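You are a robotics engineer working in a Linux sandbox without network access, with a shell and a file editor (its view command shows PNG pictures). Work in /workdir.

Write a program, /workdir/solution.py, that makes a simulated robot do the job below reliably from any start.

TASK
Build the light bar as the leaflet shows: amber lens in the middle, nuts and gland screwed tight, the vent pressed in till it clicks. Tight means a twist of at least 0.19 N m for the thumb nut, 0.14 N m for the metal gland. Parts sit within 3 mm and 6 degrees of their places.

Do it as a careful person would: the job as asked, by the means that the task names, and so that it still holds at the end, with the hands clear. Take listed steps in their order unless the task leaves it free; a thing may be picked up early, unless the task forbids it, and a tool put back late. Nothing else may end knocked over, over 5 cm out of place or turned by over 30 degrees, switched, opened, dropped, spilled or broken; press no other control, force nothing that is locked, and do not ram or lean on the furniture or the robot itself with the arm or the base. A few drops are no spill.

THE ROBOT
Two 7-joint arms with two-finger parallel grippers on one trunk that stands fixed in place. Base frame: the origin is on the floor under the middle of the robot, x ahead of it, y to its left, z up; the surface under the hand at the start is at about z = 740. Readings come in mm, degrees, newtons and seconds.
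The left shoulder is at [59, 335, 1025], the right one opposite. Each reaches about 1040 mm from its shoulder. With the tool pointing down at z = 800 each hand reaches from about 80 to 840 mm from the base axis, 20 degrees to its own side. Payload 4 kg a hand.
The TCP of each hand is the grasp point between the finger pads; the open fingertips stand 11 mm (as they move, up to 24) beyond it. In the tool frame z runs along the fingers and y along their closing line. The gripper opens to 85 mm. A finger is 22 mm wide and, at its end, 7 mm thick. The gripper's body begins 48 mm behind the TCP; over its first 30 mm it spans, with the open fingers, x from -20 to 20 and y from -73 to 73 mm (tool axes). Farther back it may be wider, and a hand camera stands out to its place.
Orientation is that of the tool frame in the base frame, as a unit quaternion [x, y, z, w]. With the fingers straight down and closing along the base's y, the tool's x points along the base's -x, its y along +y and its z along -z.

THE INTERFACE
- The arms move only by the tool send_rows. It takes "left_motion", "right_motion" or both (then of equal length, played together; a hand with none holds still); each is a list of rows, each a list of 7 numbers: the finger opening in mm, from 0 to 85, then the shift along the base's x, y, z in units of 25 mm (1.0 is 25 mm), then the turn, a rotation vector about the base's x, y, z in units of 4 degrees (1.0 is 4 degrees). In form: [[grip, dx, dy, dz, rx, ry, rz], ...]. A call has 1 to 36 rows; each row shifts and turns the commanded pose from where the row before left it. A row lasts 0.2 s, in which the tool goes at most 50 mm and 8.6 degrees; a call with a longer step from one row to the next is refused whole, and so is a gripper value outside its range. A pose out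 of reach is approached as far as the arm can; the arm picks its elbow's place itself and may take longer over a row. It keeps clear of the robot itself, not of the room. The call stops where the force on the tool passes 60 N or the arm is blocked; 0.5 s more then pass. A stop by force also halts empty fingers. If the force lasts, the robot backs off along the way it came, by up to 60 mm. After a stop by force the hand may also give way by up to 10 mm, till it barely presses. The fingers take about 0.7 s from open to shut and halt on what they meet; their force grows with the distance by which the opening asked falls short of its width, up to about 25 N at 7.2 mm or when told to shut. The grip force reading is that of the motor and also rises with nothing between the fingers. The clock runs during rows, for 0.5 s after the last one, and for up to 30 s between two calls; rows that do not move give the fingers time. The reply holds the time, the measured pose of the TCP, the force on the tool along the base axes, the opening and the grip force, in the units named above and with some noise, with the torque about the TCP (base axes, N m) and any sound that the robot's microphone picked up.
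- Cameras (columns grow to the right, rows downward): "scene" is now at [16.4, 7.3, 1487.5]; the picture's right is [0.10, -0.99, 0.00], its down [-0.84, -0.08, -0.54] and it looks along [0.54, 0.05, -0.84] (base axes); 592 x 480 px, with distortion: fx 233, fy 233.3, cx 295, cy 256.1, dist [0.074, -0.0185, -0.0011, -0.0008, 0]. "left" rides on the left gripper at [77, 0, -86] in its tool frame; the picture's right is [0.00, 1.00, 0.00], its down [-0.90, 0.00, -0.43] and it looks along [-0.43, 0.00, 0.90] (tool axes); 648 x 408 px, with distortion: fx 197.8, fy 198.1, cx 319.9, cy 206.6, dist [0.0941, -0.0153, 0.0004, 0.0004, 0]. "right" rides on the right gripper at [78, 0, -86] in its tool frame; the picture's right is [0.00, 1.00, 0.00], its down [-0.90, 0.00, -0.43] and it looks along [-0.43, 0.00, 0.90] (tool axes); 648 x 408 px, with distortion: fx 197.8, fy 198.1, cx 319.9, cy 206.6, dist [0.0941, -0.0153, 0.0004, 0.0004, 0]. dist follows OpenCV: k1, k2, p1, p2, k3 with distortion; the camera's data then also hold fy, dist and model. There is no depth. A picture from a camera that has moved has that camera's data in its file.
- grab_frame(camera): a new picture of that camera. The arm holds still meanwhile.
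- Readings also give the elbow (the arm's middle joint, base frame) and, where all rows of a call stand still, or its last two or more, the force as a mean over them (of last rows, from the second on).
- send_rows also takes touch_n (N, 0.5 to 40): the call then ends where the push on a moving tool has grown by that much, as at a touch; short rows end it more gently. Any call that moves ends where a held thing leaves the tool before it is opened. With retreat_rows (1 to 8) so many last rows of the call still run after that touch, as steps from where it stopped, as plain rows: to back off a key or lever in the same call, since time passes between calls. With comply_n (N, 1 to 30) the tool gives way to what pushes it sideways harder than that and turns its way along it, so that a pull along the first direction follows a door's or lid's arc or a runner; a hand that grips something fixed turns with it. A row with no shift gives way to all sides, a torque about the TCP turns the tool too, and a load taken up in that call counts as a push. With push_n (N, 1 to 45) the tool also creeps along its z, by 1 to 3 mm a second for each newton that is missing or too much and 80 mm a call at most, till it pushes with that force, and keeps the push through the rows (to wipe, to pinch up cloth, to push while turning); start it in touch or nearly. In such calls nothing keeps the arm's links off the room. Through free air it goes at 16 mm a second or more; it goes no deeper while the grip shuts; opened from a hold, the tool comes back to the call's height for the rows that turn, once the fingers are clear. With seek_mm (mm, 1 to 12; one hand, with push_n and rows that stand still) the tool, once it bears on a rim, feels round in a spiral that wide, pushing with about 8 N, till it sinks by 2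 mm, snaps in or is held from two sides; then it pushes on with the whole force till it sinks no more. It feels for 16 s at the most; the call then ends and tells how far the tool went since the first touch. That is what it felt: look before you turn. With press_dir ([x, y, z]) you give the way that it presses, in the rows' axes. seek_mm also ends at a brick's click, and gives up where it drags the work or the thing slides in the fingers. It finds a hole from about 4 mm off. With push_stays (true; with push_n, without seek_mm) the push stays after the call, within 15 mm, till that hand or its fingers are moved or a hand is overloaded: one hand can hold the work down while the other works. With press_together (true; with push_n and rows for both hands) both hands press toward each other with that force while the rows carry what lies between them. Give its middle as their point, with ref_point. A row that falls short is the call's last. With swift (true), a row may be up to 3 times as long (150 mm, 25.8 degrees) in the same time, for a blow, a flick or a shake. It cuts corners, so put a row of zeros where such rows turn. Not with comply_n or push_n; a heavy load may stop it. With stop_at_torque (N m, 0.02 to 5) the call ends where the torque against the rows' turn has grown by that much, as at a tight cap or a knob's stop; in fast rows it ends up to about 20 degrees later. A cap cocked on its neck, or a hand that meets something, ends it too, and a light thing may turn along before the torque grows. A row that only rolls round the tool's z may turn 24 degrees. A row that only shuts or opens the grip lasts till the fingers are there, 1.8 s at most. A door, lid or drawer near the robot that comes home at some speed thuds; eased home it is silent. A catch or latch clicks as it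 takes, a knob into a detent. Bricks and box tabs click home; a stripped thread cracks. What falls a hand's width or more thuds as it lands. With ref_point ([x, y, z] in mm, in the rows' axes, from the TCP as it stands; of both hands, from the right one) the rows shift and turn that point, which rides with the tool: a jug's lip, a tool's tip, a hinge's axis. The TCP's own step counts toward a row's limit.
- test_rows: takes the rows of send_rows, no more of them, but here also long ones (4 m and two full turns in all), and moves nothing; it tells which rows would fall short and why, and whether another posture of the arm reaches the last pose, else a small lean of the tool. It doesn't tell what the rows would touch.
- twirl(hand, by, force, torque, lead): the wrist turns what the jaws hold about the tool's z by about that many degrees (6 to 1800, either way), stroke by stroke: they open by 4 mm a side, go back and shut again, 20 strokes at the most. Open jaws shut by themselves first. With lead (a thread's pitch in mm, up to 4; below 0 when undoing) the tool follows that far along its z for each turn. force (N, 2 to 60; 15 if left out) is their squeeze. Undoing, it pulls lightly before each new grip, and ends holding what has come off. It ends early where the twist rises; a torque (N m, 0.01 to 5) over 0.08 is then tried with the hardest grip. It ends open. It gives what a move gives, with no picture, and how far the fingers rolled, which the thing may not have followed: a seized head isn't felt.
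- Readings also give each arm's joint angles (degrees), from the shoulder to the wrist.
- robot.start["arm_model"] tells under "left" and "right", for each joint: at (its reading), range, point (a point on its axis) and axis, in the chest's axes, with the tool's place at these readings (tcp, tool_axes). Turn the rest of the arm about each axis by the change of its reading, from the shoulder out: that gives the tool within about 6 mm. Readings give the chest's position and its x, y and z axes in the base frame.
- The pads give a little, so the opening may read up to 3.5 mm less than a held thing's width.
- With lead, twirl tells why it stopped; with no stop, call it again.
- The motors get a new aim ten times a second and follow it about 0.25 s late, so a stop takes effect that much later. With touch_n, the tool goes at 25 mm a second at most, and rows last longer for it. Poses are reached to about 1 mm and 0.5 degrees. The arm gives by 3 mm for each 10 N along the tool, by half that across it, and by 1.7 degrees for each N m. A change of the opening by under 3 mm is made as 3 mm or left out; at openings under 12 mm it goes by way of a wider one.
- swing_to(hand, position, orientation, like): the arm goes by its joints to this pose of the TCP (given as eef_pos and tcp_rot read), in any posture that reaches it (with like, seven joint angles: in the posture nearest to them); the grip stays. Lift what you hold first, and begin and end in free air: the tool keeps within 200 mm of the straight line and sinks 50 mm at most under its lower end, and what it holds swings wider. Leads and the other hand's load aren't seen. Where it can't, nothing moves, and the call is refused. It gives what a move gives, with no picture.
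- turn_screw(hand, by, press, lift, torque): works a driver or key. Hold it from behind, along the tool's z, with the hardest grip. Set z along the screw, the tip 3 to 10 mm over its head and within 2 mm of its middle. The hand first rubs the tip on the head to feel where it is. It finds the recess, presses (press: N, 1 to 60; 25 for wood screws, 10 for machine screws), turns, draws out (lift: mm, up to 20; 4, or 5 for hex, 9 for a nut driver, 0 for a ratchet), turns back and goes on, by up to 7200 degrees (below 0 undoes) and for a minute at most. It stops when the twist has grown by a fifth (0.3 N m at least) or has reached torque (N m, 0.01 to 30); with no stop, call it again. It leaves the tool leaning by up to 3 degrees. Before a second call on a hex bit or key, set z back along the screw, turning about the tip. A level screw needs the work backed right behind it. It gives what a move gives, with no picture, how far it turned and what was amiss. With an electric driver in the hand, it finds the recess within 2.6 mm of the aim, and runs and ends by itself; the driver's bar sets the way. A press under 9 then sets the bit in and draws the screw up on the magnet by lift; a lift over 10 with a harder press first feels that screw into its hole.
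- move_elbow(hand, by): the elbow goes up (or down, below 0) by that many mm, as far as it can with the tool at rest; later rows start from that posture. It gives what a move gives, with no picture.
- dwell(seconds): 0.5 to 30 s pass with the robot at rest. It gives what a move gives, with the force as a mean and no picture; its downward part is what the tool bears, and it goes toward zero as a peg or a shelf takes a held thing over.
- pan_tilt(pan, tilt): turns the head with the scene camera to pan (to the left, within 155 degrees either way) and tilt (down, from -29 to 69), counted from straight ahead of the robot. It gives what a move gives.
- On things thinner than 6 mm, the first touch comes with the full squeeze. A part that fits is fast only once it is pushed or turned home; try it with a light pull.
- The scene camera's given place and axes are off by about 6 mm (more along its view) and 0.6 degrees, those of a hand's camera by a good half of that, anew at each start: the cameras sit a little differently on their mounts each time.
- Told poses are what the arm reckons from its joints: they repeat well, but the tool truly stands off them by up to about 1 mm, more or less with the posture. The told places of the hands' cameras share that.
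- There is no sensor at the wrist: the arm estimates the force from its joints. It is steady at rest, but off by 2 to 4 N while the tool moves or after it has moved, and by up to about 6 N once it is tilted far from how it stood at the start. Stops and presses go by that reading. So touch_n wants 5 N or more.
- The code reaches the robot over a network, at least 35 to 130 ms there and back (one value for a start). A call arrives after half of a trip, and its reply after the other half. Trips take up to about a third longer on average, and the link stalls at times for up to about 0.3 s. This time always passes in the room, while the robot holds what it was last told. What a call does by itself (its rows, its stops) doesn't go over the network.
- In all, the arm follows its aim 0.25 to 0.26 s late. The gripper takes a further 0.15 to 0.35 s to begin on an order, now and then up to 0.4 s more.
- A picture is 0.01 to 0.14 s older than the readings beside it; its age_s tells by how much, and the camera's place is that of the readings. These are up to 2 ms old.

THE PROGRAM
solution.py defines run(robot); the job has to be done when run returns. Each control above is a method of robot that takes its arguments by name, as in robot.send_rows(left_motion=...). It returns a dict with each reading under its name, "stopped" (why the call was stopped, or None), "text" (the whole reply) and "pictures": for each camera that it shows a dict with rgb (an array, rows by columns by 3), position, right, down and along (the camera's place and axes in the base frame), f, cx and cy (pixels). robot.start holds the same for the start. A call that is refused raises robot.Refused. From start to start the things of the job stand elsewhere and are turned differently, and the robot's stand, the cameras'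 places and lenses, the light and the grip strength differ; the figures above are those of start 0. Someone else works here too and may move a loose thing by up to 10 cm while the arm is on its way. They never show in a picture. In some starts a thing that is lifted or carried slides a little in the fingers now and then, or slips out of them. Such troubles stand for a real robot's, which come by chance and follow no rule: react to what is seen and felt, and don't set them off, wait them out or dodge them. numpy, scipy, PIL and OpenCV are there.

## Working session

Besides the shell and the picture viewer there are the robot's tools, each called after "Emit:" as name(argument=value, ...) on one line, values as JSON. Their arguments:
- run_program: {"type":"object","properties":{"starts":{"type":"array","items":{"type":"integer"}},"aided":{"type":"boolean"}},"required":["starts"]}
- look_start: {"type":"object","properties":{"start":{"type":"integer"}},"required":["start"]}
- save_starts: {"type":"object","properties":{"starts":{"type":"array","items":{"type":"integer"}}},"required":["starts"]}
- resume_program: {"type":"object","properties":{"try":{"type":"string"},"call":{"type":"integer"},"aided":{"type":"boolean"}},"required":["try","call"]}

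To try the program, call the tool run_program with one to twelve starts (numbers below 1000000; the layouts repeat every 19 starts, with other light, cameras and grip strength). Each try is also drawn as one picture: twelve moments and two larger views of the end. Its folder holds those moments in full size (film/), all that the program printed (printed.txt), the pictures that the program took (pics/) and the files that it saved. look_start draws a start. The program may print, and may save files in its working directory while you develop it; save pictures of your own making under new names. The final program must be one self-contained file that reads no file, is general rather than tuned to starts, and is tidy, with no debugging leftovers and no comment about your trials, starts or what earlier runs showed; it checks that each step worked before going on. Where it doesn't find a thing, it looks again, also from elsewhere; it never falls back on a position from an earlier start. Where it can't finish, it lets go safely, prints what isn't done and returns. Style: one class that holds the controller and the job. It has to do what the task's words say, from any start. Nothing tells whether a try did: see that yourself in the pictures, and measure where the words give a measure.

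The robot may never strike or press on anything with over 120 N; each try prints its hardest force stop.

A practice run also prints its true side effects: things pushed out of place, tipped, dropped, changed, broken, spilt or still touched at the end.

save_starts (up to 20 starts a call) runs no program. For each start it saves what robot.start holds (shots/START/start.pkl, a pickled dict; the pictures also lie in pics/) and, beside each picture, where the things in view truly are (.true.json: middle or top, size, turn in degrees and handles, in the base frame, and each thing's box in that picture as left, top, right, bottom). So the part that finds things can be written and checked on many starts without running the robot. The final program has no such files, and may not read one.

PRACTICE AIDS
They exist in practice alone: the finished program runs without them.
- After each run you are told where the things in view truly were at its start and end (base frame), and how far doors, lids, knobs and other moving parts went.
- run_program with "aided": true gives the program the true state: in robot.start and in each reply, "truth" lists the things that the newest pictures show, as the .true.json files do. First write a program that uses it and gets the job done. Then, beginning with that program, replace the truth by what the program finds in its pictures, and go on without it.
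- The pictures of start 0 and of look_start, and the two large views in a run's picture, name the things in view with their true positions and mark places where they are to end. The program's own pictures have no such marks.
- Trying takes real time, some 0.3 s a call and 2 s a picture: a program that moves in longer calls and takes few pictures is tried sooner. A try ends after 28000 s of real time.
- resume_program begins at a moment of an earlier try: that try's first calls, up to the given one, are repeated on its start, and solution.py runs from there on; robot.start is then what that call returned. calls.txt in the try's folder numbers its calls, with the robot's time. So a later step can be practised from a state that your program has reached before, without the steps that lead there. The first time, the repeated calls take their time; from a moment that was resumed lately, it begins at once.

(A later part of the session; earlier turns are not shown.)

View /workdir/tmp/a.png

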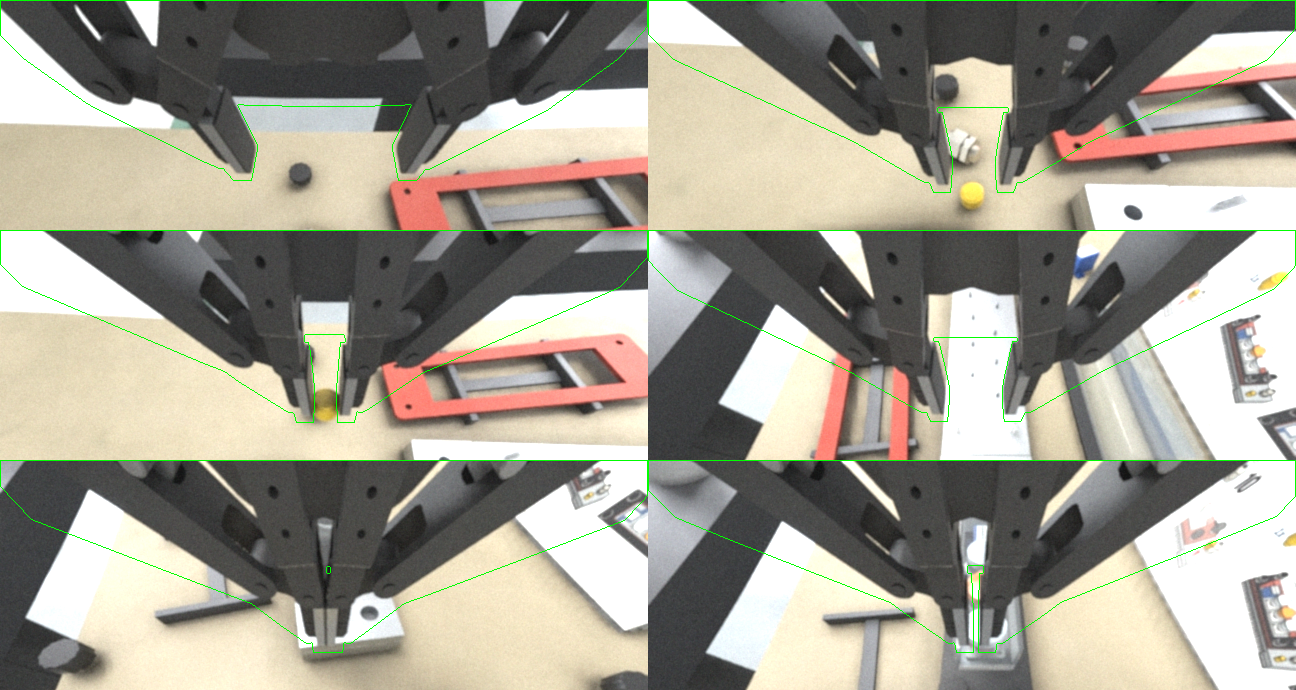

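```bash
cd /workdir && ls && ls dev dev/old tmp && cat dev/a_geo.py
```

```text
dev
pics
runs
shots
solution.py
start0
tmp
dev:
a_geo.py
core.py
d_data.py
old

dev/old:
core.py
e1.py
e10.py
e11.py
e12.py
e13.py
e14.py
e15.py
e16.py
e2.py
e3.py
e4.py
e5.py
e6.py
e7.py
e8.py
e9.py
exp.py

tmp:
a.png
b.png
base_left.npy
base_right.npy
c.png
cal1.py
cal_left.npy
cal_right.npy
cam.py
fit.py
lib0.py
m0.png
m18.png
m9.png
meas1.py
meas2.py
meas3.py
meas4.py
meas5.py
mont.py
reach.py
show.py
from types import SimpleNamespace as Item

import cv2
import numpy as np
from scipy import ndimage
from scipy.optimize import least_squares
from scipy.spatial.transform import Rotation

UP = np.array([0., 0., 1.])
FLAT = np.array([1., 1., 0.])
CAMERA_AT = np.array([77., 0., -86.])
WRIST_AT = np.array([0., 0., -309.5])
SHOULDERS = {'left': np.array([59., 335., 1025.]), 'right': np.array([59., -335., 1025.])}


def spin(vector):
    return Rotation.from_rotvec(np.radians(vector)).as_matrix()


def rz(degrees):
    return spin(UP * degrees)


def angles(matrix):
    return np.degrees(Rotation.from_matrix(matrix).as_rotvec())


def wrap(angle, period=360.):
    return (angle + period / 2) % period - period / 2


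def bearing(vector):
    return np.degrees(np.arctan2(vector[1], vector[0]))


def gap(a, b):
    return np.hypot(a[0] - b[0], a[1] - b[1])


def tool(yaw, lean=0., tilt=0.):
    """Fingers down, camera on the side that yaw points to. lean swings the fingers toward that side, tilt across it."""
    return rz(yaw) @ np.diag([1., -1., -1.]) @ spin([0, lean, 0]) @ spin([tilt, 0, 0])


def heading(rot):
    return bearing(np.cross(UP, rot[:, 1]))


def tip_reach(opening):
    """How far the fingertips stand beyond the TCP."""
    return np.sqrt(57.15 ** 2 - (opening / 2 - 5) ** 2) - 32.3


def project(view, points):
    local = (np.asarray(points, float) - view.pos) @ view.rot.T
    depth = np.maximum(local[..., 2], 1e-3)
    x, y = local[..., 0] / depth, local[..., 1] / depth
    r2 = x * x + y * y
    k1, k2, p1, p2, k3 = view.dist
    gain = 1 + r2 * (k1 + r2 * (k2 + r2 * k3))
    pixels = np.stack([view.f * (x * gain + 2 * p1 * x * y + p2 * (r2 + 2 * x * x)) + view.cx,
                       view.fy * (y * gain + p1 * (r2 + 2 * y * y) + 2 * p2 * x * y) + view.cy], -1)
    pixels[(depth < 1) | (r2 > 3.6)] = -1e4
    return pixels


def remount(view, error):
    """The view as seen from a camera that is shifted and turned on its mount."""
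    return Item(**{**vars(view), 'pos': view.pos + view.rot.T @ error[:3], 'rot': spin(error[3:6]).T @ view.rot})


def finger_mask(view, hand):
    """The pixels that the gripper covers."""
    half, tip = hand.width / 2, tip_reach(hand.width)
    links = [[(11, half, tip), (11, half + 8, tip), (11, half, tip - 38), (11, half + 8, tip - 38)],
             [(9, half + 12, tip - 8), (13, half + 31, tip - 46), (13, half + 31, tip - 56), (20, half + 2, tip - 42)],
             [(20, half + 2, tip - 42), (20, half + 13, tip - 42), (20, 7, -66), (20, 22, -66)],
             [(13, half + 31, tip - 46), (13, half + 15, tip - 46), (13, 40, -72), (13, 70, -72), (13, 76, -50)],
             [(0, 0, -46), (24, 0, -48), (24, 24, -48), (30, 0, -68), (30, 30, -68)]]
    mask = np.zeros(view.rgb.shape[:2], np.uint8)
    for link in links:
        for side in (1, -1):
            corners = np.array([(a * x, side * y, z) for x, y, z in link for a in (1, -1)])
            between = np.linspace(corners[:, None], corners[None], 7).reshape(-1, 3)
            pixels = project(view, hand.pos + between @ hand.rot.T)
            cv2.fillConvexPoly(mask, cv2.convexHull(pixels[pixels[:, 0] > -1e3].astype(np.int32)), 1)
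    return cv2.dilate(mask, np.ones((5, 5), np.uint8)) > 0


def ring(radius, z, tint, at=(0, 0), wall=0):
    """A round edge. tint weighs the colours so that they rise outward; wall is 1 where a wall hangs from its outside."""
    phase = np.linspace(0, 2 * np.pi, max(20, int(radius * 3)), endpoint=False)
    out = np.c_[np.cos(phase), np.sin(phase), 0 * phase]
    return Item(points=np.array([*at, z]) + radius * out, normals=out, tint=tint, wall=wall)


def frame(length, width, z, tint, corner=3., step=2., wall=0, at=(0, 0)):
    """A rectangular edge, like ring."""
    points, normals = [], []
    for axis, (half, side) in enumerate(((length / 2, width / 2), (width / 2, length / 2))):
        along = np.linspace(corner - side, side - corner, max(3, int(2 * (side - corner) / step)))
        for sign in (1, -1):
            out = np.eye(3)[axis] * sign
            points.append(np.array([*at, z]) + half * out + along[:, None] * np.eye(3)[1 - axis])
            normals.append(np.tile(out, (len(along), 1)))
    return Item(points=np.vstack(points), normals=np.vstack(normals), tint=tint, wall=wall)


def find_edges(view, edge, pos, rot, reach):
    """Looks across a model edge for the colour step that belongs to it."""
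    points, normals = edge.points @ rot.T + pos, edge.normals @ rot.T
    pixels = project(view, points)
    along = project(view, points + .1 * np.cross(rot[:, 2], normals)) - pixels
    across = along[:, ::-1] * [1, -1] / (np.linalg.norm(along, axis=1, keepdims=True) + 1e-12)
    across *= np.sign(np.sum((project(view, points + .1 * normals) - pixels) * across, 1))[:, None]
    steps = np.arange(-reach - 2, reach + 2.01, .25)
    where = (pixels[:, None] + across[:, None] * steps[None, :, None]).astype(np.float32)
    colours = cv2.remap(view.rgb, where[..., 0], where[..., 1], cv2.INTER_CUBIC, borderMode=cv2.BORDER_REPLICATE)
    slopes = ndimage.gaussian_filter1d(colours, 3., axis=1, order=1, mode='nearest') * 4
    slope = np.linalg.norm(slopes, axis=2) / 1.7 if edge.tint is None else slopes @ np.array(edge.tint, float)
    best = np.argmax(slope[:, 8:-8], 1) + 8
    before, peak, after = (slope[np.arange(len(best)), best + k] for k in (-1, 0, 1))
    shift = steps[best] + .125 * np.clip((before - after) / np.minimum(before - 2 * peak + after, -1e-9), -2, 2)
    size = np.array(view.rgb.shape[1::-1])
    spot = np.clip(pixels, 0, size - 1).astype(int)
    seen = np.all((pixels > 5) & (pixels < size - 6), 1) & ~view.hidden[spot[:, 1], spot[:, 0]]
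    seen &= np.sum((view.pos - points) * normals, 1) * edge.wall < 6
    good = seen & (peak > 3) & (peak >= np.maximum(before, after))
    return Item(view=view, points=edge.points[good], pixels=(pixels + across * shift[:, None])[good],
                across=across[good], tried=seen.sum())


def misfit(found, pos, rot, view=None):
    return np.sum((project(view or found.view, found.points @ rot.T + pos) - found.pixels) * found.across, 1)


def fit(view, model, pos, rot, slack, reaches=(4, 2, 1.5)):
    """Fits a model's edges to a view. slack: how far it may stand from pos and rot, along and about its own axes."""
    slack, pos, x = np.maximum(slack, .01), np.array(pos, float), np.zeros(6)

    def pose(x):
        return pos + rot @ x[:3], rot @ spin(x[3:])

    def errors(x):
        place = pose(x)
        return np.concatenate([misfit(edge, *place) for edge in found] + [x / slack])

    for reach in reaches:
        found = [find_edges(view, edge, *pose(x), reach) for edge in model]
        answer = least_squares(errors, x, loss='cauchy', f_scale=max(.5, reach / 4), max_nfev=25, xtol=1e-4, ftol=1e-4)
        x = answer.x
    hits = np.sum(np.abs(answer.fun[:-6]) < .8)
    pos, rot = pose(x)
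    return Item(pos=pos, rot=rot, yaw=bearing(rot[:, 0]), found=found, hits=hits,
                share=hits / max(1, sum(edge.tried for edge in found)))


def rectify(view, middle, half, res):
    """The picture as it lies on the level plane through middle; rows run along x and columns along y."""
    x, y = (np.arange(-int(h / res), int(h / res) + 1) * res for h in half)
    points = np.asarray(middle) + np.stack(np.broadcast_arrays(x[:, None], y[None], 0.), -1)
    where = project(view, points).astype(np.float32)
    image = cv2.remap(view.rgb, where[..., 0], where[..., 1], cv2.INTER_LINEAR)
    valid = cv2.remap((~view.hidden).astype(np.uint8), where[..., 0], where[..., 1], cv2.INTER_NEAREST) > 0
    return image, valid, points


RED, BLUE, GREEN = np.array([1., -1, 0]), np.array([0., 0, 1]), np.array([0., 1, 0])
STUDS = [(a * 124.85, b * 28.) for a in (1, -1) for b in (1, -1)]
GASKET = [frame(281.7, 84., 4, -RED, 8, 4, 1), frame(193.2, 49.4, 4, RED, 3, 4, -1)] + [ring(3.05, 4, RED, at) for at in STUDS]
```

```bash
cd /workdir && cat dev/d_data.py && cat tmp/show.py && ls runs
```

```text
import pickle
class Rig:
    def __init__(self, robot):
        self.robot = robot
        self.log = []
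        self.hands = [Item(name=name, shoulder=at, mount=np.zeros(6), table=740.) for name, at in SHOULDERS.items()]
        self.left, self.right = self.hands
        self.read(robot.start)
        for hand in self.hands:
            self.resync(hand)
            hand.opening = min(hand.width, 85.)

    def read(self, reply):
        self.reply = reply
        if 'truth' in reply: self.truth = reply['truth']
        for hand in self.hands:
            if hand.name + '_eef_pos' in reply:
                hand.pos = np.array(reply[hand.name + '_eef_pos'], float)
                hand.rot = Rotation.from_quat(reply[hand.name + '_tcp_rot']).as_matrix()
                hand.width = reply[hand.name + '_grip_width']
                hand.joints = reply[hand.name + '_joint angles']
                hand.roll = reply[hand.name + '_joint angles'][6] * -np.sign(hand.shoulder[1])
        return reply

    def resync(self, hand):
        ahead = bearing(hand.pos - hand.shoulder) + hand.roll
        hand.aim = (hand.pos, hand.rot, ahead + wrap(heading(hand.rot) - ahead))

    def plan(self, hand, poses, step, turn):
        rows, (pos, rot, yaw) = [], hand.aim
        for goal, goal_rot in poses:
            ahead = bearing(goal - hand.shoulder)
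            swing = ahead + wrap(heading(goal_rot) - ahead) - yaw
            rest = angles(rz(-swing) @ goal_rot @ rot.T)
            count = int(max(np.linalg.norm(goal - pos) / step, np.hypot(swing, np.linalg.norm(rest)) / turn)) + 1
            stages = [rz(swing * k) @ spin(rest * k) for k in np.linspace(0, 1, count + 1)]
            rows += [[float(hand.opening), *((goal - pos) / count / 25).tolist(), *(angles(b @ a.T) / 4).tolist()]
                     for a, b in zip(stages, stages[1:])]
            pos, rot, yaw = goal, goal_rot, yaw + swing
        return rows, (pos, rot, yaw)

    def can_go(self, hand, *poses):
        rows, _ = self.plan(hand, poses, 400, 60)
        o = self.robot.test_rows(**{hand.name + '_motion': rows})
        if 'fall short' in o['text']: print('   no:', hand.name, poses[-1][0].round(), round(heading(poses[-1][1])), o['text'][-200:])
        return 'fall short' not in o['text']

    def go(self, hand, *poses, step=40, hold=0, **guards):
        rows, aim = self.plan(hand, poses, step, 8)
        rows += [[float(hand.opening), 0, 0, 0, 0, 0, 0]] * hold
        for first in range(0, len(rows), 36):
            if self.read(self.robot.send_rows(**{hand.name + '_motion': rows[first:first + 36]}, **guards))['stopped']:
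                self.resync(hand); print('STOP', self.reply['stopped'])
                return False
        hand.aim = aim
        if np.linalg.norm(hand.pos - aim[0]) > 3 or np.linalg.norm(angles(hand.rot @ aim[1].T)) > 2:
            print('SHORT', hand.pos, aim[0], hand.joints); self.resync(hand)
        return True

    def route(self, hand, pos, rot, height):
        here, here_rot, _ = hand.aim
        level = max(height, min(here[2], pos[2]))
        return [(here * FLAT + UP * max(level, here[2]), here_rot), (pos * FLAT + UP * max(level, pos[2]), rot), (pos, rot)]

    def look(self, hand, tag=''):
        name = hand.name if hand else 'scene'
        picture = self.read(self.robot.grab_frame(camera=name))['pictures'][name]
        u, _, vt = np.linalg.svd(np.array([picture['right'], picture['down'], picture['along']]))
        view = Item(rgb=picture['rgb'].astype(np.float32), pos=np.array(picture['position']), rot=u @ vt,
                    **{key: picture[key] for key in ('f', 'fy', 'cx', 'cy', 'dist')})
        view.hidden = np.zeros(view.rgb.shape[:2], bool)
        if hand:
            view = remount(view, hand.mount)
            view.hidden = finger_mask(view, hand)
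        self.log.append(dict(tag=tag, cam=name, view={**vars(view), 'rgb': picture['rgb'], 'hidden': None}, hand=hand and dict(vars(hand)), truth=getattr(self, 'truth', None)))
        return view

    def peer(self, hand, spot, height, yaw, lean, tag):
        rot = tool(yaw, lean)
        pos = spot * FLAT + UP * (hand.table + height) - rot @ CAMERA_AT
        if np.linalg.norm(pos + rot @ WRIST_AT - hand.shoulder) > 722: return None
        way = self.route(hand, pos, rot, hand.table + 100)
        if not self.can_go(hand, *way): return None
        self.go(hand, *way, hold=1)
        return self.look(hand, tag)

    def park(self, hand):
        self.go(hand, *self.route(hand, np.array([380., np.sign(hand.shoulder[1]) * 540, 1000.]), tool(0), 1000))

    def calibrate(self, hand, pos, yaw):
        ahead = bearing(pos - hand.shoulder)
        fits = []
        for turn, height, lean in ((110, 260, 0), (110, 190, 20), (55, 190, -12), (0, 190, 0), (0, 270, 25), (-55, 190, -12), (-110, 190, 20), (-110, 260, 0)):
            view = self.peer(hand, pos, height, ahead + turn, lean, 'cal')
            if view:
                start = (fits[-1].pos, fits[-1].rot) if fits else (pos, rz(yaw))
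                fits.append(fit(view, GASKET, *start, (20, 20, 10, 1, 1, 10), (14, 7, 3, 1.5)))
        def errors(x):
            return np.concatenate([misfit(e, x[6:9], rz(x[9]), remount(e.view, x)) + x[10] for f in fits for e in f.found] + [x[:6] / [10, 10, 10, 1, 1, 1]])
        a = least_squares(errors, np.r_[np.zeros(6), fits[0].pos, fits[0].yaw, 0], loss='cauchy', f_scale=.5)
        print(hand.name, len(fits), a.x.round(2), np.median(abs(a.fun)).round(3), [round(f.share, 2) for f in fits])
        hand.mount = a.x[:6]; hand.table = a.x[8] - 12

np.set_printoptions(suppress=True, linewidth=170, precision=2)
def run(robot):
    b = Rig(robot)
    try:
        for hand in b.hands: b.park(hand)
        b.look(None, 'scene'); T = list(b.truth) + list(robot.start['truth'])
        get = lambda n: [t for t in T if n in t['name']]
        g = get('gasket')[0]
        for hand in b.hands:
            b.calibrate(hand, np.array([*g['centre'][:2], 752.]), g['yaw'])
            side = np.sign(hand.shoulder[1])
            def near(spot, height, tag, yaw=None):
                for lean in (0, 10, 20, 30, 40):
                    if b.peer(hand, np.array([*spot[:2], 0.]), height, bearing(np.array(spot) - hand.shoulder) if yaw is None else yaw, lean, tag): return
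            near(get('base')[0]['centre'], 200, 'base', 0)
            near(get('hood')[0]['centre'], 220, 'hood', 0)
            for x, lean in ((430, 0), (620, 0), (700, 25)):
                b.peer(hand, np.array([x, side * 290., 0]), 300, 0, lean, 'survey')
            seen = []
            for name, n in ((('cup', 3), ('module', 1), ('flood', 1), ('amber', 1), ('driver', 1)) if side > 0 else (('nut', 1),)):
                for t in get(name):
                    if n and t['centre'] not in seen:
                        seen.append(t['centre']); n -= 1; near(t['centre'], 175, name)
            b.park(hand)
    finally: pickle.dump(b.log, open('log.pkl', 'wb'))
import pickle,sys,numpy as np,cv2
L=pickle.load(open(sys.argv[1]+'/log.pkl','rb'))
I=[int(a) for a in sys.argv[2:]] or range(len(L))
ims=[]
for i in I:
    im=np.ascontiguousarray(L[i]['view']['rgb'][::-1,::-1,::-1]).astype(np.uint8); cv2.putText(im,f"{i} {L[i]['tag']}",(5,20),0,.6,(0,255,0),2); ims.append(im)
n=3 if len(ims)>4 or len(ims)==3 else min(2,len(ims))
while len(ims)%n: ims.append(0*ims[0])
cv2.imwrite('/workdir/tmp/a.png',np.vstack([np.hstack(ims[j:j+n]) for j in range(0,len(ims),n)]))
002_start1
003_start0
004_start0
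005_start0
006_start0
007_start0
008_start0
009_start0
010_start0
011_start0
012_start0
013_start0
014_start0
015_start0
016_start0
017_start0
018_start0
019_start0
020_start0
021_start0
022_start0
023_start0
024_start0
025_start0
026_start0
```

Emit:
run_program(starts=[10], aided=true)

```text
start 10: the program ran to its end; ended at 114 s after 107 calls; force stops 0; side effects: none; picture: runs/027_start10/film.png
truly, at the start (base frame, mm): finned lamp base middle [611.0, -26.0, 759.0], turned -92.0 degrees; potted driver middle [726.0, 136.0, 751.0], turned -85.0 degrees; led module middle [467.0, 312.0, 744.0], turned 43.0 degrees; reflector cup middle [547.0, 215.0, 752.0], turned -180.0 degrees; flood lens middle [683.0, 280.0, 749.0], turned -143.0 degrees; led module middle [615.0, 340.0, 744.0], turned -81.0 degrees; reflector cup middle [566.0, 275.0, 752.0], turned 158.0 degrees; amber lens middle [534.0, 464.0, 749.0], turned 117.0 degrees; led module middle [890.0, 166.0, 744.0], turned 62.0 degrees; reflector cup middle [512.0, 381.0, 752.0], turned -162.0 degrees; flood lens middle [717.0, 201.0, 749.0], turned -174.0 degrees; lamp gasket middle [482.0, -27.0, 754.0], turned -90.0 degrees; lamp hood middle [772.0, -60.0, 761.0], turned -88.0 degrees; thumb nut middle [457.0, -263.0, 749.0], turned 173.0 degrees; thumb nut middle [581.0, -231.0, 749.0], turned -18.0 degrees; thumb nut middle [789.0, -248.0, 749.0], turned 162.0 degrees
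truly, at the end (base frame, mm): finned lamp base middle [611.0, -26.0, 759.0], turned -92.0 degrees; potted driver middle [726.0, 136.0, 751.0], turned -85.0 degrees; led module middle [467.0, 312.0, 744.0], turned 43.0 degrees; reflector cup middle [547.0, 215.0, 752.0], turned -180.0 degrees; flood lens middle [683.0, 280.0, 749.0], turned -143.0 degrees; led module middle [615.0, 340.0, 744.0], turned -81.0 degrees; reflector cup middle [566.0, 275.0, 752.0], turned 158.0 degrees; amber lens middle [534.0, 464.0, 749.0], turned 117.0 degrees; led module middle [890.0, 166.0, 744.0], turned 62.0 degrees; reflector cup middle [512.0, 381.0, 752.0], turned -162.0 degrees; flood lens middle [717.0, 201.0, 749.0], turned -174.0 degrees; lamp gasket middle [482.0, -27.0, 754.0], turned -90.0 degrees; lamp hood middle [772.0, -60.0, 761.0], turned -88.0 degrees; thumb nut middle [457.0, -263.0, 749.0], turned 173.0 degrees; thumb nut middle [581.0, -231.0, 749.0], turned -18.0 degrees; thumb nut middle [789.0, -248.0, 749.0], turned 162.0 degrees
left 8 [  3.14  -3.19  -3.79  -0.28   0.08   0.19 482.94 -27.63 751.7  -90.18  -0.03] 0.146 [np.float64(1.0), np.float64(0.95), np.float64(0.99), np.float64(1.0), np.float64(1.0), np.float64(1.0), np.float64(0.98), np.float64(1.0)]
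right 8 [  2.06  -1.94   5.31  -0.37   0.1   -0.26 480.97 -27.09 752.2  -90.29   0.01] 0.129 [np.float64(1.0), np.float64(0.99), np.float64(1.0), np.float64(1.0), np.float64(1.0), np.float64(0.96), np.float64(0.98), np.float64(1.0)]
```

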